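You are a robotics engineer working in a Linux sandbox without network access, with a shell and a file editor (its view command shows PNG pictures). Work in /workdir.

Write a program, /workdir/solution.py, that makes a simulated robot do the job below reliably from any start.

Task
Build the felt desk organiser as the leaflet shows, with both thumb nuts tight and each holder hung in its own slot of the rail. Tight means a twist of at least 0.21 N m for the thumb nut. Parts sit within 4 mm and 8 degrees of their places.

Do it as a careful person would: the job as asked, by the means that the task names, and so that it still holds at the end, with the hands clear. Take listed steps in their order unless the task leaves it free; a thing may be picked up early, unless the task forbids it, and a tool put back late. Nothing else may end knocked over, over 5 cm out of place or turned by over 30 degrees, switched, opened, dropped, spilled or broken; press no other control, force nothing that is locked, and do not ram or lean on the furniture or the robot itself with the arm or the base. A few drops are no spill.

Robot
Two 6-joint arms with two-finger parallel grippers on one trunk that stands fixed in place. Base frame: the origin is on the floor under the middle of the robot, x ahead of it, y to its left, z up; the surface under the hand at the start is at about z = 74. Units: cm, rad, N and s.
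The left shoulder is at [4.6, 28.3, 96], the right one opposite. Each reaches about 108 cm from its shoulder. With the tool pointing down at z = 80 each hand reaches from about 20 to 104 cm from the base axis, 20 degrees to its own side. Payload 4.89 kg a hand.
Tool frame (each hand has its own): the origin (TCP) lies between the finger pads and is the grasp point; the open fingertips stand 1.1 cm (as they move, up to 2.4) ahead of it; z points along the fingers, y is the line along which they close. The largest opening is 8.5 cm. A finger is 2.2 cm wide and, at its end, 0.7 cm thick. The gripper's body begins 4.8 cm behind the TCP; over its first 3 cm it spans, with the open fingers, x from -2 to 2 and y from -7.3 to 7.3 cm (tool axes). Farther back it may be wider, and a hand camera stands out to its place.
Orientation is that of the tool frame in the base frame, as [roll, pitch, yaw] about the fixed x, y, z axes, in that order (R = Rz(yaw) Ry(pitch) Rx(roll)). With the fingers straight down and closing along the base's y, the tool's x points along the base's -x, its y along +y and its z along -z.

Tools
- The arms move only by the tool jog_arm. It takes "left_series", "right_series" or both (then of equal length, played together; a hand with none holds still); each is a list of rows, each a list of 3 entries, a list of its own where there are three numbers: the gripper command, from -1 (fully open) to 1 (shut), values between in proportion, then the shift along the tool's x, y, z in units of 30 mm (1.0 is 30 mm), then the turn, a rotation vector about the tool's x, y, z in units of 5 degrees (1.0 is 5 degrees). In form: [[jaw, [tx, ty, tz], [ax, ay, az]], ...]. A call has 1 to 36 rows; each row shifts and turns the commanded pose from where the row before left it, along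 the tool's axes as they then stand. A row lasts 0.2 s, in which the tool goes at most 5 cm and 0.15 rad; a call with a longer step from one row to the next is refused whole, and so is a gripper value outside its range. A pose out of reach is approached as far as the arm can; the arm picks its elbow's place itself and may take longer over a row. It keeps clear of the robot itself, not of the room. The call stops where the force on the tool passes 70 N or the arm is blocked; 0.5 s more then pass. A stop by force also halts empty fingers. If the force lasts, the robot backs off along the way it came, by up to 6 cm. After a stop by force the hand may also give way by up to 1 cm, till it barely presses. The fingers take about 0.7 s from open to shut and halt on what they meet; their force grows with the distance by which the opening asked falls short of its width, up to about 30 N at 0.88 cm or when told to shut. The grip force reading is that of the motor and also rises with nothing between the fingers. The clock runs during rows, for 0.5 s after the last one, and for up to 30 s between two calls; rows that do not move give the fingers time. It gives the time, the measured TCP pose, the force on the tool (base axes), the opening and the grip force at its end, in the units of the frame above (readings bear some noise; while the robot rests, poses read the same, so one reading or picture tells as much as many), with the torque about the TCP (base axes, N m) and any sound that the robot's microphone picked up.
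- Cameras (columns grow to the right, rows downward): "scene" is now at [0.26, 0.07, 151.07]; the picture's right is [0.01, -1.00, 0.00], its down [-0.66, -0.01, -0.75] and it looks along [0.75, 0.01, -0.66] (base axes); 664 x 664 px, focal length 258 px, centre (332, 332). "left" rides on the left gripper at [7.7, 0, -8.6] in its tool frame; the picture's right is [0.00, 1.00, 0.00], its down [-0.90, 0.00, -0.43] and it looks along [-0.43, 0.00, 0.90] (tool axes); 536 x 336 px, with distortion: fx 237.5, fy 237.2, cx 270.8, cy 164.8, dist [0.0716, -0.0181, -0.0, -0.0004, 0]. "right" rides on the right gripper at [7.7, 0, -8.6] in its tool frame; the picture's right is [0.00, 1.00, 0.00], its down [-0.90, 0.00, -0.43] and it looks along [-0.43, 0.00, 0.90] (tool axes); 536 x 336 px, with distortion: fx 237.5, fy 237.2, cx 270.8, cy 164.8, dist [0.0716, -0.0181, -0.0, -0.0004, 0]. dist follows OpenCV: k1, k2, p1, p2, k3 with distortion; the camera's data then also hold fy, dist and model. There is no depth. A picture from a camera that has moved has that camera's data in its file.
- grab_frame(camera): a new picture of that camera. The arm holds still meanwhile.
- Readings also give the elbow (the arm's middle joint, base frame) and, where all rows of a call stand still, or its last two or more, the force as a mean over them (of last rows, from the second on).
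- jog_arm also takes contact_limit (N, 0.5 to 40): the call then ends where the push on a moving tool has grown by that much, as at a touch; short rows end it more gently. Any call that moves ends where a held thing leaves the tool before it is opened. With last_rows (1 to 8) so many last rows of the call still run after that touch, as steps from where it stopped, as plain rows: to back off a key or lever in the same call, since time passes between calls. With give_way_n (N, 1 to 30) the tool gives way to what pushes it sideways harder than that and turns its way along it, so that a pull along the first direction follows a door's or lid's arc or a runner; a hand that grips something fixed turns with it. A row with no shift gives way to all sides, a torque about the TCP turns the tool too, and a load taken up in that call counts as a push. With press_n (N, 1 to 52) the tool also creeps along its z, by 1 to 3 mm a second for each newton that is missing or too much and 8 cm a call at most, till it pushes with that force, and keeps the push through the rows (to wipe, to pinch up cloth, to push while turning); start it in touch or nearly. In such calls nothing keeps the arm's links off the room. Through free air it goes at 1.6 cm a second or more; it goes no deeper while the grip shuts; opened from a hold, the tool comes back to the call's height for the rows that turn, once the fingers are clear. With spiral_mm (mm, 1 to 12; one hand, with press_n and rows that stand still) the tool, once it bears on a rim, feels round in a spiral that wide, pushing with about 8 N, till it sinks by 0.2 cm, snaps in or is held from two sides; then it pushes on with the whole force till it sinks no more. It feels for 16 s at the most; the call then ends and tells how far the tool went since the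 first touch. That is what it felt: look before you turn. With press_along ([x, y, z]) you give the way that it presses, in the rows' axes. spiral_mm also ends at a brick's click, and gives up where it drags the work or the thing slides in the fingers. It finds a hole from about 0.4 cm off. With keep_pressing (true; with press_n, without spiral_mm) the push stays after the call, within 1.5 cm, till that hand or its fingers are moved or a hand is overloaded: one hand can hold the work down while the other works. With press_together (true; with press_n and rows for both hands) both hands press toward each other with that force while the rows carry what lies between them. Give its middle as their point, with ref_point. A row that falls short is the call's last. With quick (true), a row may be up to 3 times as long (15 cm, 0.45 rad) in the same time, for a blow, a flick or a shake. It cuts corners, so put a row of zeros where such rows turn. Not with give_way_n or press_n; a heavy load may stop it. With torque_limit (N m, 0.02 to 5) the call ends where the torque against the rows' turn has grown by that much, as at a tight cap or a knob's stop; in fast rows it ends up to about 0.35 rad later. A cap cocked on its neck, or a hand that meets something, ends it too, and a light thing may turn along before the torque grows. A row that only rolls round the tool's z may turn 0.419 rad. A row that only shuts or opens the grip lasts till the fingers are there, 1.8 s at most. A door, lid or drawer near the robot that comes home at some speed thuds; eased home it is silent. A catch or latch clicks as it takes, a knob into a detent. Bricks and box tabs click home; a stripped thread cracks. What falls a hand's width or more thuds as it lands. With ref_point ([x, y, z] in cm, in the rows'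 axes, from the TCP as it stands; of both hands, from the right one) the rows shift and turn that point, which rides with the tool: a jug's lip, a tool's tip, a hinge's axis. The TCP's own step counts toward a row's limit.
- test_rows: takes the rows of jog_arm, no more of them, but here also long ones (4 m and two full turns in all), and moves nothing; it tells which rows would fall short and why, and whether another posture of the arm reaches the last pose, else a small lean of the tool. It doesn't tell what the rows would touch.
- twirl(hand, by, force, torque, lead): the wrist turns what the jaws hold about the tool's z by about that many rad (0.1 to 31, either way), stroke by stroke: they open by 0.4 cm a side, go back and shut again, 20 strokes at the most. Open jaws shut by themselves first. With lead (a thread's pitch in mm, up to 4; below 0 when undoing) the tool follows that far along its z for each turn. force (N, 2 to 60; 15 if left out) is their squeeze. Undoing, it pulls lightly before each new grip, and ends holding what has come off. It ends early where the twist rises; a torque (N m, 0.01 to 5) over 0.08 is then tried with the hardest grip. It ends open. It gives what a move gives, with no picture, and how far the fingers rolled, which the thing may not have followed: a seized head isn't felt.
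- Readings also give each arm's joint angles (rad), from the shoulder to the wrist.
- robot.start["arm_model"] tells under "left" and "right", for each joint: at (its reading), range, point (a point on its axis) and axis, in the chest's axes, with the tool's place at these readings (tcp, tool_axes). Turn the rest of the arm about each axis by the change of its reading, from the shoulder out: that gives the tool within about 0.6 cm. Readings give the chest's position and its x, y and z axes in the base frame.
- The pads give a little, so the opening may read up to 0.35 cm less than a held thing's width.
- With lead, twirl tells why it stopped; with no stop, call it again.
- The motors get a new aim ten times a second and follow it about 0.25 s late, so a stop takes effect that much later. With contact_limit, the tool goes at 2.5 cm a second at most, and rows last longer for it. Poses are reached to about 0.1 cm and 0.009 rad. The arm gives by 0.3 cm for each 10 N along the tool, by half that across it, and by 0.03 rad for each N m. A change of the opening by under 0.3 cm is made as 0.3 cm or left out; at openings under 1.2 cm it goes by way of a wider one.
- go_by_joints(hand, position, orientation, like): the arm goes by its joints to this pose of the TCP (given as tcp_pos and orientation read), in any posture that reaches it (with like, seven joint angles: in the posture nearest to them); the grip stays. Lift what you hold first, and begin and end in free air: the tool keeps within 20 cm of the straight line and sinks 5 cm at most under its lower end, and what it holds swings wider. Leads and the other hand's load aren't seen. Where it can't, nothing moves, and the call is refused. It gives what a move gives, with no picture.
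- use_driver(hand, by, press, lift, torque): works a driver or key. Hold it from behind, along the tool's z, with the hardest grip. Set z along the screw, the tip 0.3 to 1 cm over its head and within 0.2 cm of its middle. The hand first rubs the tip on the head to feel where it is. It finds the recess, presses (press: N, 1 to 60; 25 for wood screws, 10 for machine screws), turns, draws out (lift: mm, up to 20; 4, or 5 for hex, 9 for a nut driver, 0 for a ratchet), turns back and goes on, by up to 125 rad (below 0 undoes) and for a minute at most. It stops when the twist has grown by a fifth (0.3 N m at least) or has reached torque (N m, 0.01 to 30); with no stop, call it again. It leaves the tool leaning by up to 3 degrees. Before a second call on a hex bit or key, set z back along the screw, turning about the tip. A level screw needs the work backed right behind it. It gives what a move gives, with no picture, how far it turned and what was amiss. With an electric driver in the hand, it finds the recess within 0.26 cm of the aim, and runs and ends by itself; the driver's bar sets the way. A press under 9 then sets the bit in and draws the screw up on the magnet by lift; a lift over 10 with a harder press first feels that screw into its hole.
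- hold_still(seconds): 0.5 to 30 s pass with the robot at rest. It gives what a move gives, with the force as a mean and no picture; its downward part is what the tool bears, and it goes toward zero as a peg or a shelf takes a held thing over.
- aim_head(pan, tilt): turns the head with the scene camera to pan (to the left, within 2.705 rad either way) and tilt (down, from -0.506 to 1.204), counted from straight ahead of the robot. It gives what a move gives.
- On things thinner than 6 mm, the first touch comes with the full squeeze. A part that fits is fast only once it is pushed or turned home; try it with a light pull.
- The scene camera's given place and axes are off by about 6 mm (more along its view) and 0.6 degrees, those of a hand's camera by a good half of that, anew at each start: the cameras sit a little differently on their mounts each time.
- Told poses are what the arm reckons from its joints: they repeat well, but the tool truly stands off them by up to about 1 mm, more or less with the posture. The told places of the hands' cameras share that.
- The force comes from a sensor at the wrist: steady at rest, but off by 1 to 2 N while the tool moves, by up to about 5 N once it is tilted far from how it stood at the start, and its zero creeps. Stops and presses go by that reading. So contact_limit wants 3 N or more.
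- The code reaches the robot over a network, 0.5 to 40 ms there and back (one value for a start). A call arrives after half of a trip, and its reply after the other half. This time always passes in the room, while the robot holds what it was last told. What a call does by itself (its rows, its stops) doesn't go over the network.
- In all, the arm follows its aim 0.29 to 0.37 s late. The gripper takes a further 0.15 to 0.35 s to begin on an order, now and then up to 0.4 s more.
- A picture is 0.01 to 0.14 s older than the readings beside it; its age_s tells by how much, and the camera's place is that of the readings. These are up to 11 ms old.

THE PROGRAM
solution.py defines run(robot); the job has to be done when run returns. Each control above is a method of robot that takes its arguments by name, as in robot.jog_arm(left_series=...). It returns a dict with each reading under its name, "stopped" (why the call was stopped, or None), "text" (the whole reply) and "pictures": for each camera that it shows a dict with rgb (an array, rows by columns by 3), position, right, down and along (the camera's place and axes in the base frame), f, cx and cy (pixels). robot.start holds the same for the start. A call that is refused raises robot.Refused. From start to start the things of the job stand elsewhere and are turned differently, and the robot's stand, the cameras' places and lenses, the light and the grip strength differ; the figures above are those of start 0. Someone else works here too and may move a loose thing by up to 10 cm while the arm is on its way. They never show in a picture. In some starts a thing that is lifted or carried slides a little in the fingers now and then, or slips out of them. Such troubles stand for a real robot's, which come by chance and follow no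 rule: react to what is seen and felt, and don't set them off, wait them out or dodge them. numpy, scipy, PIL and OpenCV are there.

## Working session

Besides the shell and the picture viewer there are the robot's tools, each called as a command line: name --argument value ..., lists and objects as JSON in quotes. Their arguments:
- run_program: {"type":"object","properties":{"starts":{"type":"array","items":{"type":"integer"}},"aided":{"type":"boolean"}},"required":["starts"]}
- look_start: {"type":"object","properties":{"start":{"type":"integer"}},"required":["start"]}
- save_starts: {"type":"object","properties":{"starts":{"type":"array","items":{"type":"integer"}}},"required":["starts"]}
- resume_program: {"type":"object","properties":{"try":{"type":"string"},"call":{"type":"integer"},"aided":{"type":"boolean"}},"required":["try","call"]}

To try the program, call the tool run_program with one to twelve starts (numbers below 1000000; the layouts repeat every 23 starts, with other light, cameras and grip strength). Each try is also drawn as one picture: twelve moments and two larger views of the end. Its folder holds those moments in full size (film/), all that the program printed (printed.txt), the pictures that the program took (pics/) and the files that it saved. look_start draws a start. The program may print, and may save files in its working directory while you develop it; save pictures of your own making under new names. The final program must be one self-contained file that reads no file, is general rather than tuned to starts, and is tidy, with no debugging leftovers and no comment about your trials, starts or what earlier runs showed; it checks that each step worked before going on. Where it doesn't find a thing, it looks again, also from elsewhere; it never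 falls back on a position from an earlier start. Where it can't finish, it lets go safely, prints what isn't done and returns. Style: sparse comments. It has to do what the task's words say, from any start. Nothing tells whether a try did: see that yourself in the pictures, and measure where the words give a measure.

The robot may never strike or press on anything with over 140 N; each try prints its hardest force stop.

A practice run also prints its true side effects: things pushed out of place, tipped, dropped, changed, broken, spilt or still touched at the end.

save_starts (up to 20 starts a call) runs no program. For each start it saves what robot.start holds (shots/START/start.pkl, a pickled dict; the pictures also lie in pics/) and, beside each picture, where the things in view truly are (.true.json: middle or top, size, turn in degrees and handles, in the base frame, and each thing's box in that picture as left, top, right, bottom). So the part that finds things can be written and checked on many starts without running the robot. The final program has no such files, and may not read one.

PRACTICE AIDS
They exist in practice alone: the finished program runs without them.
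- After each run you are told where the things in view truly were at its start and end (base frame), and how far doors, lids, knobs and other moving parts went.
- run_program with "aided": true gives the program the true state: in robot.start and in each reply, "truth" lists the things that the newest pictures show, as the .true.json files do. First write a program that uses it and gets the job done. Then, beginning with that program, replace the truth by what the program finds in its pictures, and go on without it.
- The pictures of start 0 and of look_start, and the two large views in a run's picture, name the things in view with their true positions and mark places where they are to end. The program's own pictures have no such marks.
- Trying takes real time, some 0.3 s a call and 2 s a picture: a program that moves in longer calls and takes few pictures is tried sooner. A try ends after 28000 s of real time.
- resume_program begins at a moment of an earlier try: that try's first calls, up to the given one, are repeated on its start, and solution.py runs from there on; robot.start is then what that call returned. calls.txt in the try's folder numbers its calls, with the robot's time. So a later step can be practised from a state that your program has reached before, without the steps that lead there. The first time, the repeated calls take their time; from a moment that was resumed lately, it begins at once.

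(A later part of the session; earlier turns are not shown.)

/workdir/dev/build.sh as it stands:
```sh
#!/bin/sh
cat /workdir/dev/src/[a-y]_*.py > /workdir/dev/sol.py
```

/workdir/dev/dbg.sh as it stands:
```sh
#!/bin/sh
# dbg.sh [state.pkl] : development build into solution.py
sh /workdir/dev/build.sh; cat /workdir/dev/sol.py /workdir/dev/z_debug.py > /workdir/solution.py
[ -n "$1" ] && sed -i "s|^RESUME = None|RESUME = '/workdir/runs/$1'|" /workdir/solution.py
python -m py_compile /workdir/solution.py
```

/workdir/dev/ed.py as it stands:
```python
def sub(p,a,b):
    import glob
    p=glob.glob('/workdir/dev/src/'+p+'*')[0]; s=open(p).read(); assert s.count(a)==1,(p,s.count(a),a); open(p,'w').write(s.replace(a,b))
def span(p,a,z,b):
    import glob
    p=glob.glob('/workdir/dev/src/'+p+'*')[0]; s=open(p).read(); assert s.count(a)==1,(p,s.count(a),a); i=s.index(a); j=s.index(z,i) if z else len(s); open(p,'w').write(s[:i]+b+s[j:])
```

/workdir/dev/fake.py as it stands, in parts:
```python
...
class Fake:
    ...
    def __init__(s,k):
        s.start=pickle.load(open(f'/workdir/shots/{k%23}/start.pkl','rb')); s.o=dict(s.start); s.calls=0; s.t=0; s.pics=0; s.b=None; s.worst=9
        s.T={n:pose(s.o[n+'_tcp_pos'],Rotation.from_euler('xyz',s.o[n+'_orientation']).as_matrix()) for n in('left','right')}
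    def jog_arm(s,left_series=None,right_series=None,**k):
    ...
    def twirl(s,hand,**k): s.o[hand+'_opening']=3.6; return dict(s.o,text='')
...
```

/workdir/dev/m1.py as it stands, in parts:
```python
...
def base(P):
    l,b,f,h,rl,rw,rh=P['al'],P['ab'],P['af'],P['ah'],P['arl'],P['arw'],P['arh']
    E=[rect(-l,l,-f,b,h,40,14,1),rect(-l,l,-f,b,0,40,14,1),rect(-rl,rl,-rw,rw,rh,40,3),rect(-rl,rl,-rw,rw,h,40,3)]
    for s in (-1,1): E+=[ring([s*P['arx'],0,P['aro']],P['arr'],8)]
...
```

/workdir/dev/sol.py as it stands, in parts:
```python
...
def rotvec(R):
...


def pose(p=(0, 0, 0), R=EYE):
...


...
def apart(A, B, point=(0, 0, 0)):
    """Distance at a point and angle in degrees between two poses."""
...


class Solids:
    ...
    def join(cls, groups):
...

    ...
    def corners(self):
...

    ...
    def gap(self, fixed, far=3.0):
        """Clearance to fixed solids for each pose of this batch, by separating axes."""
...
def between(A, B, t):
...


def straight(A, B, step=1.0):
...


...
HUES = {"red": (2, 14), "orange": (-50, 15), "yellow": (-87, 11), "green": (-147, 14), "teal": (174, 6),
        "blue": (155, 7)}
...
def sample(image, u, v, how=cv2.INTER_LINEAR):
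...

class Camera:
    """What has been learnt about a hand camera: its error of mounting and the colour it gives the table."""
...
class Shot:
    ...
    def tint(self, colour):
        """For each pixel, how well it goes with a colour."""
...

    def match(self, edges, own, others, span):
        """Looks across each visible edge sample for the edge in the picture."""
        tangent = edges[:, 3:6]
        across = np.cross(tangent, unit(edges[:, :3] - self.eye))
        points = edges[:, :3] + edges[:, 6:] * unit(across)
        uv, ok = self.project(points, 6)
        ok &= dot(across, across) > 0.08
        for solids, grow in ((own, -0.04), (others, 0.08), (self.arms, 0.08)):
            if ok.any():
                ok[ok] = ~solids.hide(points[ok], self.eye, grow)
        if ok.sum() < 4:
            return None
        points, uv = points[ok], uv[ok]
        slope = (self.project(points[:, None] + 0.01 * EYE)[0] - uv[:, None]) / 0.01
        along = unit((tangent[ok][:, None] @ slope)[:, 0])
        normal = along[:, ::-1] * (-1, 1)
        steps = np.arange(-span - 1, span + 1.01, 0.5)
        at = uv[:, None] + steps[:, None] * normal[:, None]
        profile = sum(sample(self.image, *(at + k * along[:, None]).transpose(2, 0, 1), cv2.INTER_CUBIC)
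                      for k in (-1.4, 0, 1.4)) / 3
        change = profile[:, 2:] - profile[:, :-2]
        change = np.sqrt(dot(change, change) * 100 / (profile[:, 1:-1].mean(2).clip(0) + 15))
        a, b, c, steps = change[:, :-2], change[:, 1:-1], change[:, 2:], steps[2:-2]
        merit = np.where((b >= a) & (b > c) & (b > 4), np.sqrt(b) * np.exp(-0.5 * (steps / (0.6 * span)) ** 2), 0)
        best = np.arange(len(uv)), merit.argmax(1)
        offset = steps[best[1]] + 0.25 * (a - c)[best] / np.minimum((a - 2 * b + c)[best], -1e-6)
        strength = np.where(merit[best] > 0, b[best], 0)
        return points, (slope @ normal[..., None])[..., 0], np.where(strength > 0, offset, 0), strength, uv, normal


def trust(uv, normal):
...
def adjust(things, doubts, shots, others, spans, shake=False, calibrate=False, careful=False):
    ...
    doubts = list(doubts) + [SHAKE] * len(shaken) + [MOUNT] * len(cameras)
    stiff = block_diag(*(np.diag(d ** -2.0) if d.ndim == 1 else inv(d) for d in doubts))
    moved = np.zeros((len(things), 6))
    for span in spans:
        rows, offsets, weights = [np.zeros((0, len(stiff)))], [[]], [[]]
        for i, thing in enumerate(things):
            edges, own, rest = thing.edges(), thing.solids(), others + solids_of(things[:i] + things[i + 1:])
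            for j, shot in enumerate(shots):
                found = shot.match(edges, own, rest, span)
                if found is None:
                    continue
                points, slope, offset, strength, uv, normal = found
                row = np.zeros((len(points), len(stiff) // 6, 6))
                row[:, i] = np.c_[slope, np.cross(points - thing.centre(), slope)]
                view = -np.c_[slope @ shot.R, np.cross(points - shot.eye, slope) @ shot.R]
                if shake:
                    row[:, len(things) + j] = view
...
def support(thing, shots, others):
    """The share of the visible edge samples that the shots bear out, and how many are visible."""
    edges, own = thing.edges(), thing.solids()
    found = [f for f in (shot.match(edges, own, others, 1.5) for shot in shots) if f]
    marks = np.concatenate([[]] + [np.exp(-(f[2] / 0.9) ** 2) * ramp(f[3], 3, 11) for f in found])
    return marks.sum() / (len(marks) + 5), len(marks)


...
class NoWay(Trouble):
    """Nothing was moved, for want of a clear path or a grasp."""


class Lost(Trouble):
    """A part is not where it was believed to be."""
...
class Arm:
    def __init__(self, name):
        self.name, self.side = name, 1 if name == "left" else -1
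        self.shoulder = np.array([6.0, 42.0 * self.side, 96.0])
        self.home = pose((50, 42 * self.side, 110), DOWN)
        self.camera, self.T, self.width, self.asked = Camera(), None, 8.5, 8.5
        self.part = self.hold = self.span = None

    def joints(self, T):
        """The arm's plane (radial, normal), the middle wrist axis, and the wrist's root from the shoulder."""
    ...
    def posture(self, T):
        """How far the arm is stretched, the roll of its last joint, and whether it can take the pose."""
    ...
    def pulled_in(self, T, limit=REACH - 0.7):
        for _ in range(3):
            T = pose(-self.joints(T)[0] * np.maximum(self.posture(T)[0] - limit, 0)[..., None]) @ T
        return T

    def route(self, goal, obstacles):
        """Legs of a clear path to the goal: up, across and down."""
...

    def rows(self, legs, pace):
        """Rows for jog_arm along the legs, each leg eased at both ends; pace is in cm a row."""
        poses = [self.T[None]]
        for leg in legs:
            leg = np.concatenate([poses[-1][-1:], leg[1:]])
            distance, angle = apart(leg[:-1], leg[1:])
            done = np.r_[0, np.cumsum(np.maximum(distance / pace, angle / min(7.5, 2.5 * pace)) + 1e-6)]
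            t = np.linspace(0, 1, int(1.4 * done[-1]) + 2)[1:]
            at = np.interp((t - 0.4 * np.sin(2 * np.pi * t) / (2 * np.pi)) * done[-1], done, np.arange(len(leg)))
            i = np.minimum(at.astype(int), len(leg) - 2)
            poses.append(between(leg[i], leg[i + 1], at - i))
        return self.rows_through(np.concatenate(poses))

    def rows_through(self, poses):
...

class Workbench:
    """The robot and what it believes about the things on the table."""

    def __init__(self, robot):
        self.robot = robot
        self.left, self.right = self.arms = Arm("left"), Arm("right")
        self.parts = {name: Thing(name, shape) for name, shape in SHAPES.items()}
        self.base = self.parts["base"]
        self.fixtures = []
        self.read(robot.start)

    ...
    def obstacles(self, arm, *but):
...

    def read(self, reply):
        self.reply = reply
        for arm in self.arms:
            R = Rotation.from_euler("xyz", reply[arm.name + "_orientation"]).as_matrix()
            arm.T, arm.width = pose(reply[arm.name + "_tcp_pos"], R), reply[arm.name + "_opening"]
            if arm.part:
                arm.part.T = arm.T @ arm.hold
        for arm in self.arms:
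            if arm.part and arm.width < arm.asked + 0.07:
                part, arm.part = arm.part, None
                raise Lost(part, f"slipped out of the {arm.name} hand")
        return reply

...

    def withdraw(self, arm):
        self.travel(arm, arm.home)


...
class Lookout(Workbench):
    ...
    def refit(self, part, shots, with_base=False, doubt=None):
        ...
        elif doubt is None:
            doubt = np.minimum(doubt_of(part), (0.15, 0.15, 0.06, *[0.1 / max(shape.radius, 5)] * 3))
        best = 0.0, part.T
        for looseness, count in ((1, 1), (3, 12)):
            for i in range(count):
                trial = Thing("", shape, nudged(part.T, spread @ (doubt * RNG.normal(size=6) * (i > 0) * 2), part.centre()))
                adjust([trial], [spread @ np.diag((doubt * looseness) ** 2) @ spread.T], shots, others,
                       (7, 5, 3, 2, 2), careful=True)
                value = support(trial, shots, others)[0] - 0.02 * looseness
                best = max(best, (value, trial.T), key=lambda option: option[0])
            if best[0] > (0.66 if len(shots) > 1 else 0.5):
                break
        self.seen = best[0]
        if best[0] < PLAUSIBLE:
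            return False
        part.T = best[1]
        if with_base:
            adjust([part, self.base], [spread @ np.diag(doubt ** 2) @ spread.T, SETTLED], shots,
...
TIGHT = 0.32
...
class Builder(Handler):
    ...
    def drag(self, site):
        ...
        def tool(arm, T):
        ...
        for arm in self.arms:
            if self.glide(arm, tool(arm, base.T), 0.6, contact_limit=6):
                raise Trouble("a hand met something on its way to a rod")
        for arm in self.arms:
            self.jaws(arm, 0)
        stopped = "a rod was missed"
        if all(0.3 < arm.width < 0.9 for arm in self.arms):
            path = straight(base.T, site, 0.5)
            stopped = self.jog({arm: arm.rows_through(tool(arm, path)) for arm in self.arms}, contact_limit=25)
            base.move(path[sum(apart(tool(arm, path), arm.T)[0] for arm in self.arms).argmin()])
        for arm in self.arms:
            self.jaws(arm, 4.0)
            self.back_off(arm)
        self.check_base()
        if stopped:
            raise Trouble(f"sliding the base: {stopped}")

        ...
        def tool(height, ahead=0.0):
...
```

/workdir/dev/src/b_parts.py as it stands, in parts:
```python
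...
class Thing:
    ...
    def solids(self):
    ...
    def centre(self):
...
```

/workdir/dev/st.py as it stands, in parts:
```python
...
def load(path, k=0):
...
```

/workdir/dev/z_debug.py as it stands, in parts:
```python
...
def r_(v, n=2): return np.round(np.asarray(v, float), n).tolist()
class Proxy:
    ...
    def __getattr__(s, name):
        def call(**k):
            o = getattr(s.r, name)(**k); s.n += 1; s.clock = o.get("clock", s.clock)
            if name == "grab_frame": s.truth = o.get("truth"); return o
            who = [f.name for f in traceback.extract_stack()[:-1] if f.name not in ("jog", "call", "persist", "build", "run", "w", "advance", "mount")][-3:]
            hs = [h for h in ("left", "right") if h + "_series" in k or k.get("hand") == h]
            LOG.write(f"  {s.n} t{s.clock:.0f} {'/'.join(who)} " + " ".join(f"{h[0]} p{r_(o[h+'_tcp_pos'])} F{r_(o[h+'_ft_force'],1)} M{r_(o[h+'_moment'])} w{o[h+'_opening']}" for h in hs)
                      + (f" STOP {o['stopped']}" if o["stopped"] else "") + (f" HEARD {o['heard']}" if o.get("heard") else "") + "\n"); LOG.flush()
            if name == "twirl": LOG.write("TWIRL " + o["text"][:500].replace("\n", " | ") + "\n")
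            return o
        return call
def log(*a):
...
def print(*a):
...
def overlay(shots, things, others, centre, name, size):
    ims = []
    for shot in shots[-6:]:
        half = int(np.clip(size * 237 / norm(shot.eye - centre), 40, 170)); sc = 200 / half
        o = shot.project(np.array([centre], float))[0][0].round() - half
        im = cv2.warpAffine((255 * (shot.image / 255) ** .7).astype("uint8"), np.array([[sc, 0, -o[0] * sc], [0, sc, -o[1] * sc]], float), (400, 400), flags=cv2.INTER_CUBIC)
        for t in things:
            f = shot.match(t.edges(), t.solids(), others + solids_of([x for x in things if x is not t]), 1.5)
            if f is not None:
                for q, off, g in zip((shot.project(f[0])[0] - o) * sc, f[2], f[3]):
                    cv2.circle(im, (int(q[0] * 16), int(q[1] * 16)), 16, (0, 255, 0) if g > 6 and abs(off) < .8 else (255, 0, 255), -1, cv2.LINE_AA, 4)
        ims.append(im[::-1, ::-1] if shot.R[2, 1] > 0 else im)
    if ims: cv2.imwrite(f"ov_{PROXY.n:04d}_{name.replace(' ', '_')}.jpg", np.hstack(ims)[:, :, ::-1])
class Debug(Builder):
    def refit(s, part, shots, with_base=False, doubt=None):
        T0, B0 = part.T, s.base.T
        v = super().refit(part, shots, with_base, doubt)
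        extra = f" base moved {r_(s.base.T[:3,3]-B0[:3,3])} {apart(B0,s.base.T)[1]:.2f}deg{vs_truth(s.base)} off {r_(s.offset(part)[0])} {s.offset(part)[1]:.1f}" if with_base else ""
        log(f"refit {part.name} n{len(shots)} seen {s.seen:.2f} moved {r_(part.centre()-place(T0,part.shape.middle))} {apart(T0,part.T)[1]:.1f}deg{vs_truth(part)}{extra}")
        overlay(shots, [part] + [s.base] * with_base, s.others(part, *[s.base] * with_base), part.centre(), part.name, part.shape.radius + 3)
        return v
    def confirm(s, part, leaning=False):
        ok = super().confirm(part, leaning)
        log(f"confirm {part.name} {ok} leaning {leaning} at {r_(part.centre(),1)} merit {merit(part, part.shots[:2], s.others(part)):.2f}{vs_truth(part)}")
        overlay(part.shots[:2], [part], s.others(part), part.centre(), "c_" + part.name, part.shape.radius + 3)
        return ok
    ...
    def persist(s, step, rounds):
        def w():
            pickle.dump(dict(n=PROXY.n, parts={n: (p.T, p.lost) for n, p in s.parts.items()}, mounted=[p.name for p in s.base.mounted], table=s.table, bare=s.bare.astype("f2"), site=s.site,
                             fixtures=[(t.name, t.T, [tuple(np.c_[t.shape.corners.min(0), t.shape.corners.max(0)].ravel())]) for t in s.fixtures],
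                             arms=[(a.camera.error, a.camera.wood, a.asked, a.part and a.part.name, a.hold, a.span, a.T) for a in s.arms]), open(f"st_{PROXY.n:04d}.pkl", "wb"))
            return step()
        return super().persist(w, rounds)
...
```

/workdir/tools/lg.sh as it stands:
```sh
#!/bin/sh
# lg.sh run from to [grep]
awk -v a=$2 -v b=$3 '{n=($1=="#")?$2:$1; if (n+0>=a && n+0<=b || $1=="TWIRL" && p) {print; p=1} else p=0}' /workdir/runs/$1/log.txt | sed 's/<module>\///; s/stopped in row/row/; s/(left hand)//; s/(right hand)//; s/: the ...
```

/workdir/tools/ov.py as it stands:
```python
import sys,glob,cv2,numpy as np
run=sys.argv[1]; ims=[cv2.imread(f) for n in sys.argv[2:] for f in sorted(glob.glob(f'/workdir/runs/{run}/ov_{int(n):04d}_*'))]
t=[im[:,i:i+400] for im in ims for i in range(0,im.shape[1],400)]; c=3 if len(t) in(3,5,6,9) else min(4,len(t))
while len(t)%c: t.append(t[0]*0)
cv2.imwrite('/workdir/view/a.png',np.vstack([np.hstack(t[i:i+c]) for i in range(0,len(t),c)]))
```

```bash
cd /workdir; tools/lg.sh 014_start0 89 310 '^#|STOP|TWIRL' | cut -c1-250
```

```text
# 89 plan second post right mount cost 2.9 tool z[0.05,0.5,-0.87] x[0.09,0.86,0.5] at [1.6,0.0,10.8]
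# 93 refit second post n1 seen 0.75 moved [-0.01,-0.06,-0.0] 0.1deg err[0.07,-0.04,-0.0] yaw-96.2/-97.0 tilt0.0/0
# 96 refit second post n1 seen 0.63 moved [0.01,-0.06,0.02] 0.2deg err[0.08,-0.09,0.02] yaw-96.4/-97.0 tilt0.0/0
# 106 refit second post n4 seen 0.68 moved [0.01,0.11,0.04] 0.5deg err[0.08,0.17,-0.08] yaw89.2/89.0 tilt0.6/0 base moved [-0.02,0.17,-0.01] 0.31deg err[-0.09,0.1,0.05] yaw-90.0/-90.0 tilt0.0/0 off [0.08,-0.08,18.57] 0.9
# 118 refit second post n2 seen 0.66 moved [-0.03,-0.01,-0.05] 0.6deg err[0.05,0.11,-0.04] yaw89.4/90.0 tilt0.4/0 base moved [-0.03,-0.06,0.0] 0.01deg err[-0.12,0.04,0.05] yaw-90.0/-90.0 tilt0.0/0 off [-0.01,0.01,0.02] 0.7
# 118 plan wide panel left mount cost 1.1 tool z[0.26,0.01,-0.97] x[-0.96,-0.05,-0.26] at [-0.3,0.0,6.6]
# 122 refit wide panel n1 seen 0.72 moved [0.06,-0.11,0.01] 0.1deg err[-0.11,0.13,-0.16] yaw3.0/3.0 tilt0.0/0
# 125 refit wide panel n1 seen 0.72 moved [-0.0,0.05,0.01] 0.1deg err[-0.11,0.18,-0.15] yaw2.9/3.0 tilt0.0/0
# 134 refit wide panel n3 seen 0.59 moved [0.16,-0.07,0.68] 2.4deg err[0.16,-0.06,0.58] yaw-90.0/-90.0 tilt2.4/0 base moved [0.07,-0.06,0.01] 0.12deg err[-0.05,-0.01,0.06] yaw-90.1/-90.0 tilt0.0/0 off [-0.06,0.06,16.87] 2.3
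# 140 refit wide panel n3 seen 0.60 moved [-0.06,0.05,-0.57] 0.7deg err[0.01,0.06,0.02] yaw-90.3/-90.0 tilt0.8/2 base moved [-0.04,-0.03,-0.0] 0.03deg err[-0.1,-0.05,0.06] yaw-90.1/-90.0 tilt0.0/0 off [-0.11,-0.05,15.41] 0.8
# 145 refit wide panel n2 seen 0.63 moved [0.08,0.09,-0.02] 1.3deg err[0.11,0.1,-0.02] yaw-89.5/-90.0 tilt1.3/3 base moved [-0.01,0.0,0.0] 0.07deg err[-0.1,-0.04,0.06] yaw-90.1/-90.0 tilt0.0/0 off [-0.04,0.16,13.87] 1.5
# 152 refit wide panel n2 seen 0.70 moved [0.05,-0.0,-0.3] 0.8deg err[0.05,0.11,-0.3] yaw-90.0/-90.0 tilt0.8/0 base moved [0.06,0.03,0.01] 0.07deg err[-0.04,-0.01,0.07] yaw-90.1/-90.0 tilt0.0/0 off [-0.03,0.04,-0.22] 0.8
# 152 plan rail left mount cost 1.8 tool z[0.0,-0.0,-1.0] x[-1.0,-0.05,-0.0] at [0.0,-0.4,3.9]
# 156 refit rail n1 seen 0.63 moved [0.08,-0.01,0.01] 0.1deg err[-0.02,0.11,-0.0] yaw2.7/3.0 tilt0.0/0
# 159 refit rail n1 seen 0.56 moved [0.04,0.03,0.02] 0.2deg err[0.02,0.14,0.02] yaw2.6/3.0 tilt0.0/0
# 167 refit rail n3 seen 0.57 moved [0.11,0.02,-0.3] 0.4deg err[0.04,0.01,-0.21] yaw-90.3/-90.0 tilt0.3/1 base moved [0.04,-0.01,-0.01] 0.04deg err[-0.01,-0.02,0.06] yaw-90.2/-90.0 tilt0.0/0 off [-0.03,0.09,8.48] 0.4
# 173 refit rail n2 seen 0.52 moved [-0.05,-0.05,-0.12] 0.3deg err[-0.03,-0.04,-0.28] yaw-90.2/-90.0 tilt0.3/1 base moved [-0.07,0.02,0.0] 0.02deg err[-0.08,0.0,0.07] yaw-90.1/-90.0 tilt0.0/0 off [0.04,-0.02,6.61] 0.4
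# 179 refit rail n2 seen 0.68 moved [0.03,-0.32,0.2] 0.8deg err[0.02,-0.4,-0.13] yaw-90.1/-90.0 tilt0.6/0 base moved [0.07,0.0,0.01] 0.13deg err[-0.01,0.01,0.08] yaw-90.3/-90.0 tilt0.0/0 off [0.3,-0.04,-0.06] 0.6
# 179 plan narrow panel left mount cost 0.7 tool z[0.26,0.01,-0.97] x[-0.96,-0.05,-0.26] at [-0.5,0.0,3.7]
# 183 refit narrow panel n1 seen 0.74 moved [0.04,-0.03,0.0] 0.0deg err[-0.09,0.08,-0.09] yaw2.9/3.0 tilt0.0/0
# 186 refit narrow panel n1 seen 0.75 moved [-0.0,0.02,0.0] 0.1deg err[-0.09,0.09,-0.09] yaw2.9/3.0 tilt0.0/0
# 194 refit narrow panel n3 seen 0.53 moved [0.08,0.04,-0.15] 2.3deg err[0.08,0.03,0.28] yaw-89.5/-90.0 tilt2.3/0 base moved [-0.03,0.04,0.01] 0.18deg err[-0.04,0.04,0.08] yaw-90.1/-90.0 tilt0.0/0 off [0.01,0.18,6.34] 2.3
# 201 refit narrow panel n2 seen 0.64 moved [0.0,-0.24,-1.86] 6.6deg err[0.1,-0.14,-1.66] yaw-90.1/-90.0 tilt6.6/2 base moved [0.01,0.02,0.01] 0.08deg err[-0.04,0.07,0.09] yaw-90.2/-90.0 tilt0.1/0 off [0.21,-0.0,2.4] 6.6
# 202 PRINT the narrow panel did not go in
# 202 plan narrow panel left mount cost 0.1 tool z[-0.03,-0.28,-0.96] x[-0.0,0.96,-0.28] at [-0.4,-0.0,5.7]
# 208 refit narrow panel n2 seen 0.72 moved [-0.02,0.01,0.07] 0.4deg err[0.04,-0.11,-0.17] yaw-90.2/-90.0 tilt0.5/0 base moved [-0.01,-0.03,0.0] 0.03deg err[-0.04,0.03,0.09] yaw-90.2/-90.0 tilt0.1/0 off [0.04,-0.06,-0.11] 0.6
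# 208 plan top bar left mount cost 1.9 tool z[0.26,-0.0,-0.97] x[-0.97,0.0,-0.26] at [0.6,0.0,2.8]
# 212 refit top bar n1 seen 0.85 moved [0.06,0.02,0.0] 0.0deg err[-0.03,0.14,0.0] yaw179.7/0.0 tilt0.0/0
# 215 refit top bar n1 seen 0.80 moved [0.0,0.02,0.0] 0.0deg err[-0.03,0.16,0.0] yaw179.7/0.0 tilt0.0/0
# 223 refit top bar n3 seen 0.82 moved [0.09,-0.07,-0.04] 0.2deg err[0.08,0.01,-0.0] yaw89.9/-90.0 tilt0.5/0 base moved [0.0,-0.02,0.0] 0.06deg err[-0.03,0.01,0.1] yaw-90.1/-90.0 tilt0.0/0 off [0.2,0.16,3.05] 0.5
# 228 refit top bar n2 seen 0.76 moved [0.04,-0.05,0.16] 0.7deg err[0.02,0.01,0.15] yaw89.7/-90.0 tilt0.6/0 base moved [-0.02,-0.01,0.0] 0.04deg err[-0.05,0.01,0.11] yaw-90.2/-90.0 tilt0.1/0 off [0.1,0.01,1.3] 0.6
  230 t480 insert/glide l p[81.17,-0.41,93.03] F[1.1,0.2,-0.9] M[-0.2,0.07,-0.11] w2.2 STOP row 9  limit
# 234 refit top bar n2 seen 0.86 moved [-0.09,-0.03,-0.12] 0.3deg err[-0.0,-0.0,0.03] yaw89.9/-90.0 tilt0.3/0 base moved [0.03,0.08,0.0] 0.02deg err[-0.02,0.09,0.11] yaw-90.2/-90.0 tilt0.1/0 off [0.09,-0.04,0.08] 0.4
# 234 plan first nut left mount cost 1.9 tool z[-0.0,0.0,-1.0] x[0.87,0.5,0.0] at [0.0,0.0,2.8]
# 238 refit first nut n1 seen 0.73 moved [-0.01,-0.01,0.0] 0.0deg err[-0.01,0.08,0.0] yaw-150.3/-176.0 tilt0.0/0
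# 241 refit first nut n1 seen 0.64 moved [-0.0,-0.03,-0.0] 0.1deg err[-0.01,0.05,0.0] yaw-150.5/-176.0 tilt0.0/0
# 250 refit first nut n3 seen 0.72 moved [0.11,-0.13,-0.04] 1.9deg err[0.05,-0.02,-0.06] yaw-90.3/-116.0 tilt1.9/0 base moved [0.02,-0.12,-0.0] 0.13deg err[-0.01,-0.03,0.1] yaw-90.1/-90.0 tilt0.1/0 off [-0.05,0.09,2.3] 2.0
  255 t533 insert/glide l p[81.19,14.47,94.62] F[0.9,0.8,-0.3] M[-0.14,0.03,0.01] w2.76 STOP row 10  limit
TWIRL clock: 597.3 | left_tcp_pos: [81.23,14.35,94.33] | left_orientation: [3.128,0.021,0.34] | left_ft_force: [0.8,0.9,-0.8] | left_mean force: [0.67,0.84,-0.64] | left_moment: [-0.13,0.1,-0.01] | left_opening: 4.12 | left_grip_f
TWIRL clock: 662.6 | left_tcp_pos: [81.2,14.34,94.08] | left_orientation: [3.131,0.025,0.344] | left_ft_force: [0.7,0.4,-0.6] | left_mean force: [0.78,0.29,-0.64] | left_moment: [-0.05,0.09,-0.01] | left_opening: 4.12 | left_grip_
  258 t700 insert/tighten l p[81.22,14.34,94.04] F[0.2,0.5,-0.1] M[-0.07,0.03,-0.02] w4.16 STOP the twist at the wrist rose to the torque asked for
TWIRL clock: 700.0 | left_tcp_pos: [81.22,14.34,94.04] | left_orientation: [-3.121,0.015,1.688] | left_ft_force: [0.2,0.5,-0.1] | left_mean force: [0.05,0.31,-0.11] | left_moment: [-0.07,0.03,-0.02] | left_opening: 4.16 | left_gri
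# 262 refit first nut n2 seen 0.74 moved [0.07,-0.06,-0.07] 0.7deg err[0.14,-0.03,-0.14] yaw-90.0/-157.0 tilt0.6/0 base moved [0.02,0.11,0.01] 0.14deg err[-0.01,0.08,0.11] yaw-90.0/-90.0 tilt0.2/0 off [0.17,0.12,-0.08] 0.6
# 262 plan second nut right mount cost 1.9 tool z[-0.0,0.0,-1.0] x[0.3,0.95,-0.0] at [0.0,0.0,2.8]
# 266 refit second nut n1 seen 0.74 moved [0.07,0.02,0.0] 0.0deg err[0.09,-0.04,-0.0] yaw-107.3/176.0 tilt0.0/0
# 269 refit second nut n1 seen 0.62 moved [-0.04,-0.01,0.0] 0.1deg err[0.05,-0.05,0.0] yaw-107.4/176.0 tilt0.0/0
  271 t721 insert/lift/glide r p[64.0,-31.26,78.31] F[0.5,-0.1,-2.7] M[0.02,0.07,-0.01] w2.28 STOP row 3 : the held thing left the tool; the commanded pose is now the measured one
# 271 PRINT the second nut slipped out of the right hand
# 284 confirm second nut True leaning False at [63.9,-31.4,74.8] merit 0.56 err[-0.02,-0.03,-0.0] yaw-15.3/-174.0 tilt0.0/0
# 284 plan second nut right mount cost 1.9 tool z[0.0,0.0,-1.0] x[-0.96,0.26,-0.0] at [0.0,0.0,2.8]
# 287 refit second nut n1 seen 0.72 moved [0.05,0.04,0.0] 0.0deg err[0.03,0.01,0.0] yaw-15.3/-174.0 tilt0.0/0
# 290 refit second nut n1 seen 0.61 moved [0.01,-0.02,0.0] 0.1deg err[0.03,-0.01,0.0] yaw-15.4/-174.0 tilt0.0/0
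# 302 PRINT the left arm fell short
# 302 plan second nut right mount cost 0.7 tool z[0.01,-0.01,-1.0] x[-0.0,-1.0,0.01] at [0.0,0.0,2.8]
# 310 PRINT the left arm fell short
# 310 plan second nut right mount cost 0.7 tool z[0.01,-0.01,-1.0] x[-0.0,-1.0,0.01] at [0.0,0.0,2.8]
```

View /workdir/runs/014_start0/film.png

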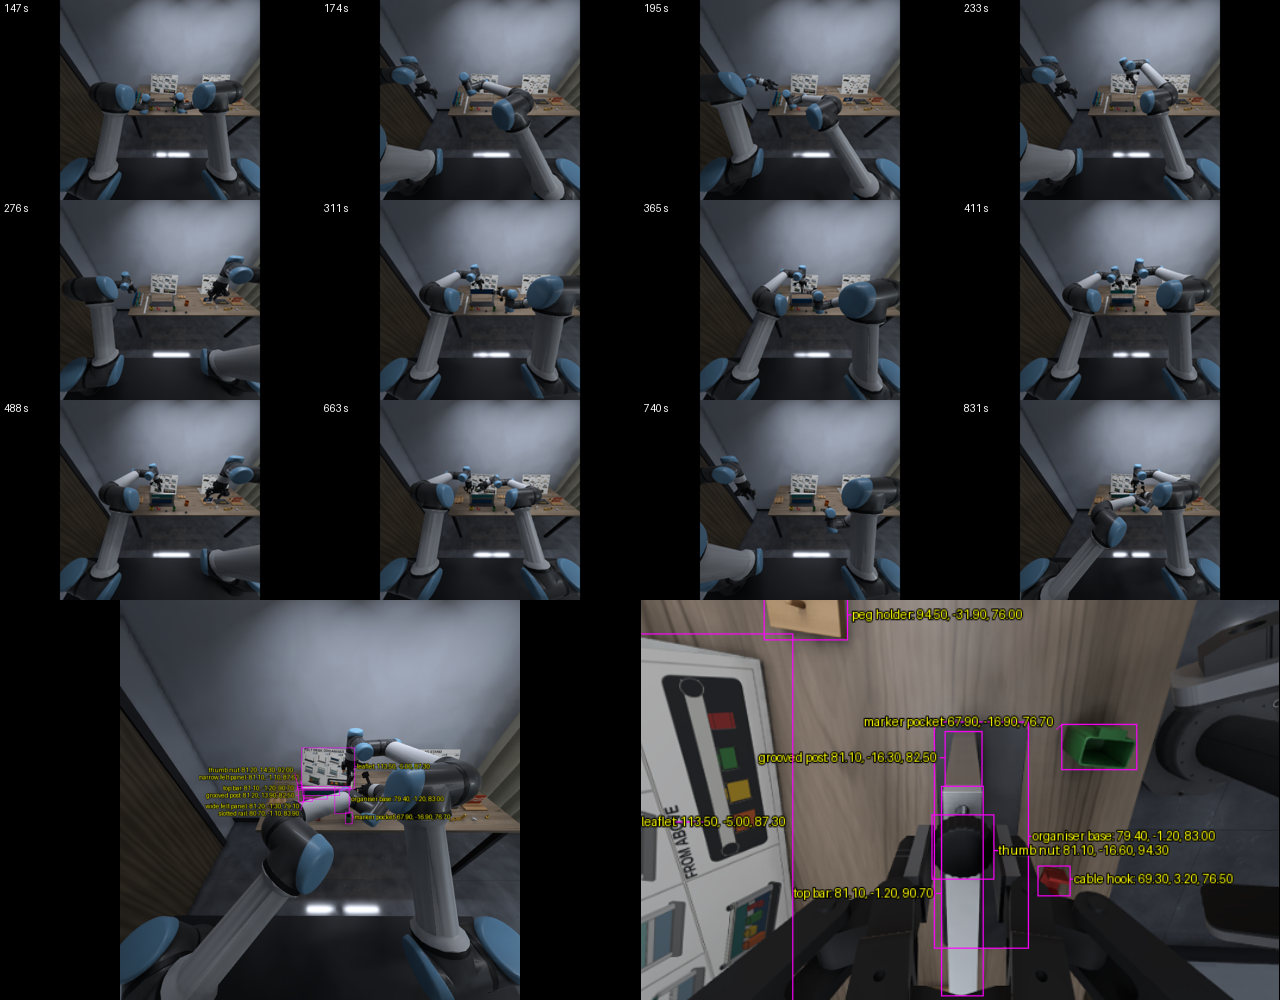

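```bash
cd /workdir; grep TWIRL runs/014_start0/log.txt | cut -c150-520 | head -3; grep -E '^  (25[1-9]|29[1-9]|30[0-2]) ' runs/014_start0/log.txt | cut -c1-170; python tools/ov.py 014_start0 134 194 201
```

```text
: [0.67, 0.84, -0.64] | left_moment: [-0.13, 0.1, -0.01] | left_opening: 4.12 | left_grip_force: 0.1 | left_joint angles: [0.178, 0.803, 0.0, 0.942, 1.737, 1.548, -2.623] | left_elbow: [36.0, 35.91, 125.5] | right_tcp_pos: [82.71, 5.24, 96.7] | right_orientation: [-3.138, -1.074, 1.746] | right_ft_force: [0.6, -1.0, -1.0] | right_mean force: [0.56, -0.91, -1.08] | righ
: [0.78, 0.29, -0.64] | left_moment: [-0.05, 0.09, -0.01] | left_opening: 4.12 | left_grip_force: 0.0 | left_joint angles: [0.178, 0.808, 0.0, 0.941, 1.733, 1.55, -2.62] | left_elbow: [36.09, 35.9, 125.4] | right_tcp_pos: [82.71, 5.24, 96.7] | right_orientation: [-3.138, -1.074, 1.746] | right_ft_force: [0.8, -1.1, -1.1] | right_mean force: [0.48, -0.92, -1.11] | right
ce: [0.05, 0.31, -0.11] | left_moment: [-0.07, 0.03, -0.02] | left_opening: 4.16 | left_grip_force: 0.0 | left_joint angles: [0.178, 0.808, 0.0, 0.941, 1.733, 1.55, -1.278] | left_elbow: [36.09, 35.9, 125.4] | right_tcp_pos: [82.71, 5.24, 96.7] | right_orientation: [-3.138, -1.074, 1.746] | right_ft_force: [0.3, -1.0, -1.2] | right_mean force: [0.37, -1.02, -1.21] | ri
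  251 t527 <module>/insert/glide l p[81.18, 14.42, 96.2] F[0.9, 0.9, -0.3] M[-0.12, 0.11, -0.01] w2.81
  252 t528 insert/settle/glide l p[81.17, 14.62, 95.33] F[0.3, 0.9, -0.2] M[-0.12, 0.04, 0.0] w2.81
  253 t529 insert/settle/glide l p[81.07, 14.53, 95.29] F[0.7, 1.2, -0.1] M[-0.16, 0.1, -0.02] w2.81
  254 t530 insert/settle/glide l p[81.18, 14.54, 95.29] F[0.4, 1.5, -0.1] M[-0.2, 0.05, 0.0] w2.81
  255 t533 <module>/insert/glide l p[81.19, 14.47, 94.62] F[0.9, 0.8, -0.3] M[-0.14, 0.03, 0.01] w2.76 STOP stopped in row 10 (left hand): the force on the tool changed b
  256 t597 <module>/insert/tighten l p[81.23, 14.35, 94.33] F[0.8, 0.9, -0.8] M[-0.13, 0.1, -0.01] w4.12
  257 t663 <module>/insert/tighten l p[81.2, 14.34, 94.08] F[0.7, 0.4, -0.6] M[-0.05, 0.09, -0.01] w4.12
  258 t700 <module>/insert/tighten l p[81.22, 14.34, 94.04] F[0.2, 0.5, -0.1] M[-0.07, 0.03, -0.02] w4.16 STOP the twist at the wrist rose to the torque asked for
  259 t701 tighten/let_go/jaws l p[81.22, 14.34, 94.04] F[-0.1, 0.6, -0.1] M[-0.09, -0.02, -0.01] w3.64
  291 t752 <module>/take/jaws r p[63.93, -31.39, 76.85] F[1.1, 0.4, -1.3] M[-0.04, 0.15, 0.0] w2.76
  292 t753 insert/lift/glide r p[63.93, -31.4, 78.3] F[0.1, 0.1, -1.8] M[-0.01, -0.01, -0.01] w2.76
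  293 t758 <module>/insert/travel r p[81.08, -16.54, 96.36] F[0.1, 0.1, -0.9] M[0.0, 0.01, 0.01] w2.76
  294 t760 watch/look_from/jaws l p[50.01, 41.97, 110.06] F[0.1, 0.5, -0.6] M[-0.06, 0.01, -0.01] w8.53
  295 t768 watch/look_from/travel l p[72.1, -19.86, 96.89] F[-3.3, -0.7, 2.0] M[-0.17, 0.02, -0.02] w8.53
  297 t769 watch/look_from/travel l p[72.23, -19.63, 96.88] F[-2.9, -0.9, 2.0] M[-0.19, 0.05, -0.01] w8.53
  298 t770 watch/look_from/travel l p[72.24, -19.63, 96.88] F[-2.9, -0.4, 2.1] M[-0.22, 0.05, -0.06] w8.53
  299 t772 watch/look_from/travel l p[72.24, -19.63, 96.89] F[-2.9, -0.6, 2.4] M[-0.23, 0.08, -0.04] w8.53
  300 t772 watch/look_from/travel l p[72.24, -19.63, 96.89] F[-3.2, -0.6, 2.2] M[-0.22, 0.04, -0.06] w8.53
  301 t774 watch/look_from/travel l p[72.24, -19.63, 96.89] F[-2.9, -0.4, 2.4] M[-0.24, 0.08, -0.06] w8.53
  302 t775 watch/look_from/travel l p[72.24, -19.63, 96.89] F[-3.0, -0.7, 2.2] M[-0.22, 0.06, -0.04] w8.53
```

View /workdir/view/a.png

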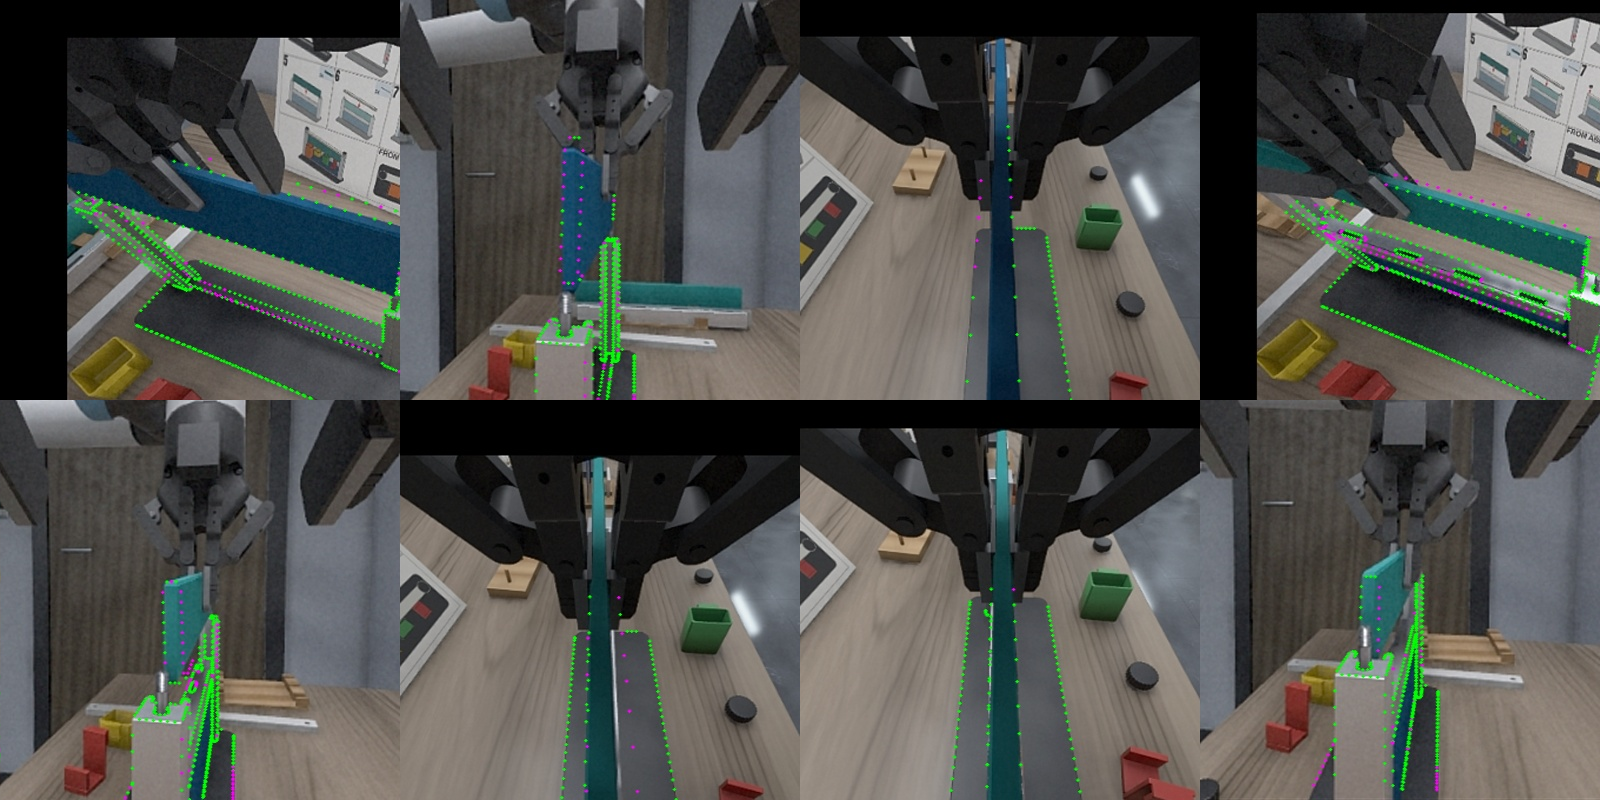

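```bash
cd /workdir; ls runs/014_start0/pics | wc -l; ls runs/014_start0/pics | tail -30 | tr '\n' ' '; cat dev/dv.py | head -30; df -h . | tail -1; du -sh runs; cat > dev/t6.py <<'E'
from st import *
s=load('014_start0/st_0302.pkl'); l,r=s.arms; r.width=2.8
print(l.T.round(2), l.posture(l.T), r.posture(r.T))
A,B=l.solids(),r.solids()
G=np.array([[A[i:i+1].gap(B[j:j+1],12.) for j in range(len(B.T))] for i in range(len(A.T))])
print(G[:4,:4].round(1)); print(G.min(1).round(1)); print(G.min(0).round(1))
ra,no,ax,root=l.joints(l.T); print(ra,ax,root)
E
cd dev; python t6.py
```

```text
146
321_right.json 321_right.png 323_right.json 323_right.png 325_right.json 325_right.png 327_right.json 327_right.png 330_right.json 330_right.png 333_right.json 333_right.png 336_right.json 336_right.png 342_left.json 342_left.png 350_left.json 350_left.png 359_left.json 359_left.png 367_left.json 367_left.png 375_left.json 375_left.png 383_left.json 383_left.png 391_left.json 391_left.png 400_left.json 400_left.png import numpy as np, cv2, json, glob, os
from scipy.spatial.transform import Rotation as Rot
def load(f):
    d=json.load(open(f.replace('.png','.json')))
    d={k:(np.array(v,float) if isinstance(v,list) else v) for k,v in d.items()}
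    d['rgb']=cv2.imread(f)[:,:,::-1].copy(); d['file']=f
    return d
/dev/vda        252G  1.9G   80G   3% /
317M	runs
[[  0.44   0.4    0.81  72.24]
 [  0.19  -0.92   0.35 -19.63]
 [  0.88  -0.    -0.47  96.89]
 [  0.     0.     0.     1.  ]] (np.float64(75.0122905411288), np.float64(2.2078191979124036), np.True_) (np.float64(72.35644253754175), np.float64(-1.411009600304032), np.True_)
[[12.  10.9 11.6  6. ]
 [12.  12.  12.   6.6]
 [12.  12.  12.  12. ]
 [12.  11.7 12.  12. ]]
[ 6.   6.6 12.  11.7  4.2  5.1  4.5  5.7  5.1  5.9  5.9  6.5  5.8  5.6
  8.1 11.7  5.4]
[ 7.8  5.4  5.5  6.   9.2  6.7  8.9  6.1  8.4  5.1  8.8  4.7  4.2  4.4
  7.8 10.8  7.3  7.3  8.3]
[ 0.67911111 -0.73403549 -0.        ] [ 0.32187932 -0.34791191  0.29094288] [ 40.90311274 -63.88400292   7.14862724]
```

```bash
cd /workdir/dev; python - <<'E'
from ed import *
span('d_','    def rows(self, legs, pace):','class Workbench:','''    def rows(self, poses):
        steps = inv(poses[:-1]) @ poses[1:]
        return [[1 - self.asked / 4.25, (T[:3, 3] / 3).tolist(), (np.degrees(rotvec(T)) / 5).tolist()] for T in steps]


def timed(start, legs, pace):
    """A pose for each row along the legs, each leg eased at both ends; pace is in cm a row."""
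    poses = [start[None]]
    for leg in legs:
        leg = np.concatenate([poses[-1][-1:], leg[1:]])
        distance, angle = apart(leg[:-1], leg[1:])
        done = np.r_[0, np.cumsum(np.maximum(distance / pace, angle / min(7.5, 2.5 * pace)) + 1e-6)]
        t = np.linspace(0, 1, int(1.4 * done[-1]) + 2)[1:]
        at = np.interp((t - 0.4 * np.sin(2 * np.pi * t) / (2 * np.pi)) * done[-1], done, np.arange(len(leg)))
        i = np.minimum(at.astype(int), len(leg) - 2)
        poses.append(between(leg[i], leg[i + 1], at - i))
    return np.concatenate(poses)


''')
sub('d_','self.camera, self.T, self.width, self.asked = Camera(), None, 8.5, 8.5\n        self.part = self.hold = self.span = None','self.camera, self.width, self.asked = Camera(), 8.5, 8.5\n        self.T = self.aim = self.part = self.hold = self.span = None')
span('d_','    def read(self, reply):','    def withdraw(','''    def read(self, reply, anew=False):
        """Takes in a reply. After a stop the robot aims at the pose that it has."""
        for arm in self.arms:
            R = Rotation.from_euler("xyz", reply[arm.name + "_orientation"]).as_matrix()
            arm.T, arm.width = pose(reply[arm.name + "_tcp_pos"], R), reply[arm.name + "_opening"]
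            if anew or reply["stopped"]:
                arm.aim = arm.T
            if arm.part:
                arm.part.T = arm.T @ arm.hold
        for arm in self.arms:
            if arm.part and arm.width < arm.asked + 0.07:
                part, arm.part = arm.part, None
                raise Lost(part, f"slipped out of the {arm.name} hand")
        return reply

    def jog(self, paths, **limits):
        """Moves one or both arms by the steps between poses, and tells why they were stopped."""
        for i in range(0, max(map(len, paths.values())) - 1, 36):
            pieces = {arm: path[i:i + 37] for arm, path in paths.items()}
            reply = self.robot.jog_arm(**{arm.name + "_series": arm.rows(p) for arm, p in pieces.items()}, **limits)
            for arm, piece in pieces.items():
                arm.aim = arm.aim @ inv(piece[0]) @ piece[-1]
            if self.read(reply)["stopped"]:
                return reply["stopped"]
            for arm in paths:
                distance, angle = apart(arm.aim, arm.T)
                if distance > 1 or angle > 4:
                    self.read(self.robot.jog_arm(**{arm.name + "_series": arm.rows(straight(arm.aim, arm.T, 3))}), True)
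                    return "it fell short"
        return None

    def glide(self, arm, goal, pace=1.5, **limits):
        return self.jog({arm: timed(arm.T, [straight(arm.T, goal)], pace)}, **limits)

    def jaws(self, arm, width):
        arm.asked = float(np.clip(width, 0, 8.5))
        self.jog({arm: np.array([arm.T, arm.T])})

    def travel(self, arm, goal):
        distance, angle = apart(arm.T, goal)
        if distance < 0.4 and angle < 1:
            return
        other = self.other(arm)
        legs = arm.route(goal, self.obstacles(arm))
        if legs is None and apart(other.T, other.home)[0] > 3 and not other.part:
            self.withdraw(other)
            legs = arm.route(goal, self.obstacles(arm))
        if legs is None and not arm.part and goal is not arm.home:
            self.withdraw(arm)
            legs = arm.route(goal, self.obstacles(arm))
        if legs is None:
            raise NoWay(f"no clear way for the {arm.name} arm")
        stopped = self.jog({arm: timed(arm.aim, legs, 3.2 if arm.part else 4.4)})
        if stopped:
            raise NoWay(f"the {arm.name} arm was stopped: {stopped}")

''')
sub('d_','self.read(robot.start)','self.read(robot.start, True)')
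sub('d_','"""Nothing was moved, for want of a clear path or a grasp."""','"""There is no clear path or no grasp."""')
sub('g_','arm.rows_through(tool(arm, path))','tool(arm, path)')
sub('g_','''        for _ in range(3):
            reply = self.read(self.robot.twirl(hand=arm.name, by=31, force=15, torque=TIGHT, lead=1.0))''','''        stops = 0
        for _ in range(7):
            reply = self.read(self.robot.twirl(hand=arm.name, by=31, force=25, torque=TIGHT, lead=1.0), True)
            stops += bool(reply["stopped"])
            if stops > 1:
                break''')
E
python - <<'E'
p='/workdir/dev/z_debug.py'; s=open(p).read()
s=s.replace('''o["text"][:500].replace("\\n", " | ") + "\\n")''','''" | ".join(l for l in o["text"].split("\\n") if not l.startswith(("left_", "right_", "chest", "head"))) + str([x for x in o if not x.startswith(("left_", "right_"))]) + "\\n")''')
s=s.replace('''        T0, B0 = part.T, s.base.T
''','''        T0, B0 = part.T, s.base.T
        record(s, "refit", part, shots, with_base=with_base, doubt=doubt)
''')
s=s.replace('''    def confirm(s, part, leaning=False):
        ok = super().confirm(part, leaning)
''','''    def jog(s, paths, **k):
        r = super().jog(paths, **k)
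        if r == "it fell short":
            for a, p in paths.items(): log("SHORT", a.name, r_(p[-1][:3, 3]), r_(a.T[:3, 3]), r_(a.posture(p[-1])[:2]), s.robot.r.test_rows(**{a.name + "_series": a.rows(np.array([a.T, p[-1]]))})["text"][:400].replace("\\n", " | "))
        return r
    def confirm(s, part, leaning=False):
        T0 = part.T
        ok = super().confirm(part, leaning)
        record(s, "confirm", part, part.shots[:8], leaning=leaning, T0=T0)
''')
s=s.replace('''class Debug(Builder):''','''def state(s):
    return dict(n=PROXY.n, parts={n: (p.T, p.lost) for n, p in s.parts.items()}, mounted=[p.name for p in s.base.mounted], table=s.table, bare=None if s.bare is None else s.bare.astype("f2"), site=s.site,
                fixtures=[(t.name, t.T, [tuple(np.c_[t.shape.corners.min(0), t.shape.corners.max(0)].ravel())]) for t in s.fixtures],
                arms=[(a.camera.error, a.camera.wood, a.asked, a.part and a.part.name, a.hold, a.span, a.T, a.width) for a in s.arms])
def record(s, kind, part, shots, **more):
    for h in shots:
        if not hasattr(h, "png"): h.png = cv2.imencode(".png", h.image.astype("uint8"))[1]
    pickle.dump(dict(state(s), part=part.name, truth=PROXY.truth, shots=[(h.told, h.png, h.focal, h.centre, h.lens, h.camera is s.right.camera, h.wood, h.arms.T, h.arms.size) for h in shots], **more), open(f"{kind}_{PROXY.n:04d}.pkl", "wb"))
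class Debug(Builder):''')
a=s.index('            pickle.dump(dict(n=PROXY.n'); b=s.index('            return step()')
s=s[:a]+'            pickle.dump(state(s), open(f"st_{PROXY.n:04d}.pkl", "wb"))\n'+s[b:]
open(p,'w').write(s)
E
sh dbg.sh; sed -i 's/s.o=dict(s.start)/s.o=dict(s.start,stopped=None)/' fake.py; export OMP_NUM_THREADS=1 OPENBLAS_NUM_THREADS=1; python fake.py 0 2>&1 | tail -5 | cut -c1-400; python -c "
import pickle; print(pickle.load(open('/workdir/shots/0/start.pkl','rb')).keys())"
```

```text
0 ok nut:lSET6.4 DRAG[90.0, -4.0]->[81.0, -1.0],8 post:r2.8 post:r2.8 panel:l1.1 rail:l1.8 panel:l0.7 bar:l1.9 nut:l1.9 nut:r1.9 hook:l2.1 pocket:l1.0 dish:l2.8 cup:r3.1 | calls 248 t 631 pics 112 cpu 15
dict_keys(['stopped', 'text', 'clock', 'left_tcp_pos', 'left_orientation', 'left_ft_force', 'left_moment', 'left_opening', 'left_grip_force', 'left_joint angles', 'left_elbow', 'right_tcp_pos', 'right_orientation', 'right_ft_force', 'right_moment', 'right_opening', 'right_grip_force', 'right_joint angles', 'right_elbow', 'chest position', 'chest axes', 'head pan, tilt', 'pictures', 'arm_model'])
```

```bash
cd /workdir/dev; python - <<'E'
from ed import *
sub('c_','def match(self, edges, own, others, span):','def match(self, edges, colour, own, others, span):')
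sub('c_','''        a, b, c, steps = change[:, :-2], change[:, 1:-1], change[:, 2:], steps[2:-2]
        merit = np.where((b >= a) & (b > c) & (b > 4), np.sqrt(b) * np.exp(-0.5 * (steps / (0.6 * span)) ** 2), 0)
''','''        a, b, c, steps = change[:, :-2], change[:, 1:-1], change[:, 2:], steps[2:-2]
        power = b
        if colour in HUES:
            near, far = (sample(self.tint(colour), *(at[:, 2:-2] + k * normal[:, None]).transpose(2, 0, 1))
                         for k in (-2, 2))
            power = b * (0.2 + 0.6 * np.maximum(near, far) + 1.2 * abs(near - far))
        merit = np.where((b >= a) & (b > c) & (power > 4), np.sqrt(power) * np.exp(-0.5 * (steps / (0.6 * span)) ** 2), 0)
''')
sub('c_','strength = np.where(merit[best] > 0, b[best], 0)','strength = np.where(merit[best] > 0, power[best], 0)')
sub('c_','shot.match(edges, own, rest, span)','shot.match(edges, thing.shape.colour, own, rest, span)')
sub('c_','shot.match(edges, own, others, 1.5)','shot.match(edges, thing.shape.colour, own, others, 1.5)')
sub('e_','''                value = support(trial, shots, others)[0] - 0.02 * looseness
''','''                step = inv(spread) @ np.r_[trial.centre() - part.centre(), rotvec(trial.T @ inv(part.T))]
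                value = support(trial, shots, others)[0] - 0.015 * norm(step / doubt)
''')
E
sed -i 's/shot.match(t.edges(), t.solids()/shot.match(t.edges(), t.shape.colour, t.solids()/' z_debug.py; sh dbg.sh
```

```text
(no output)
```

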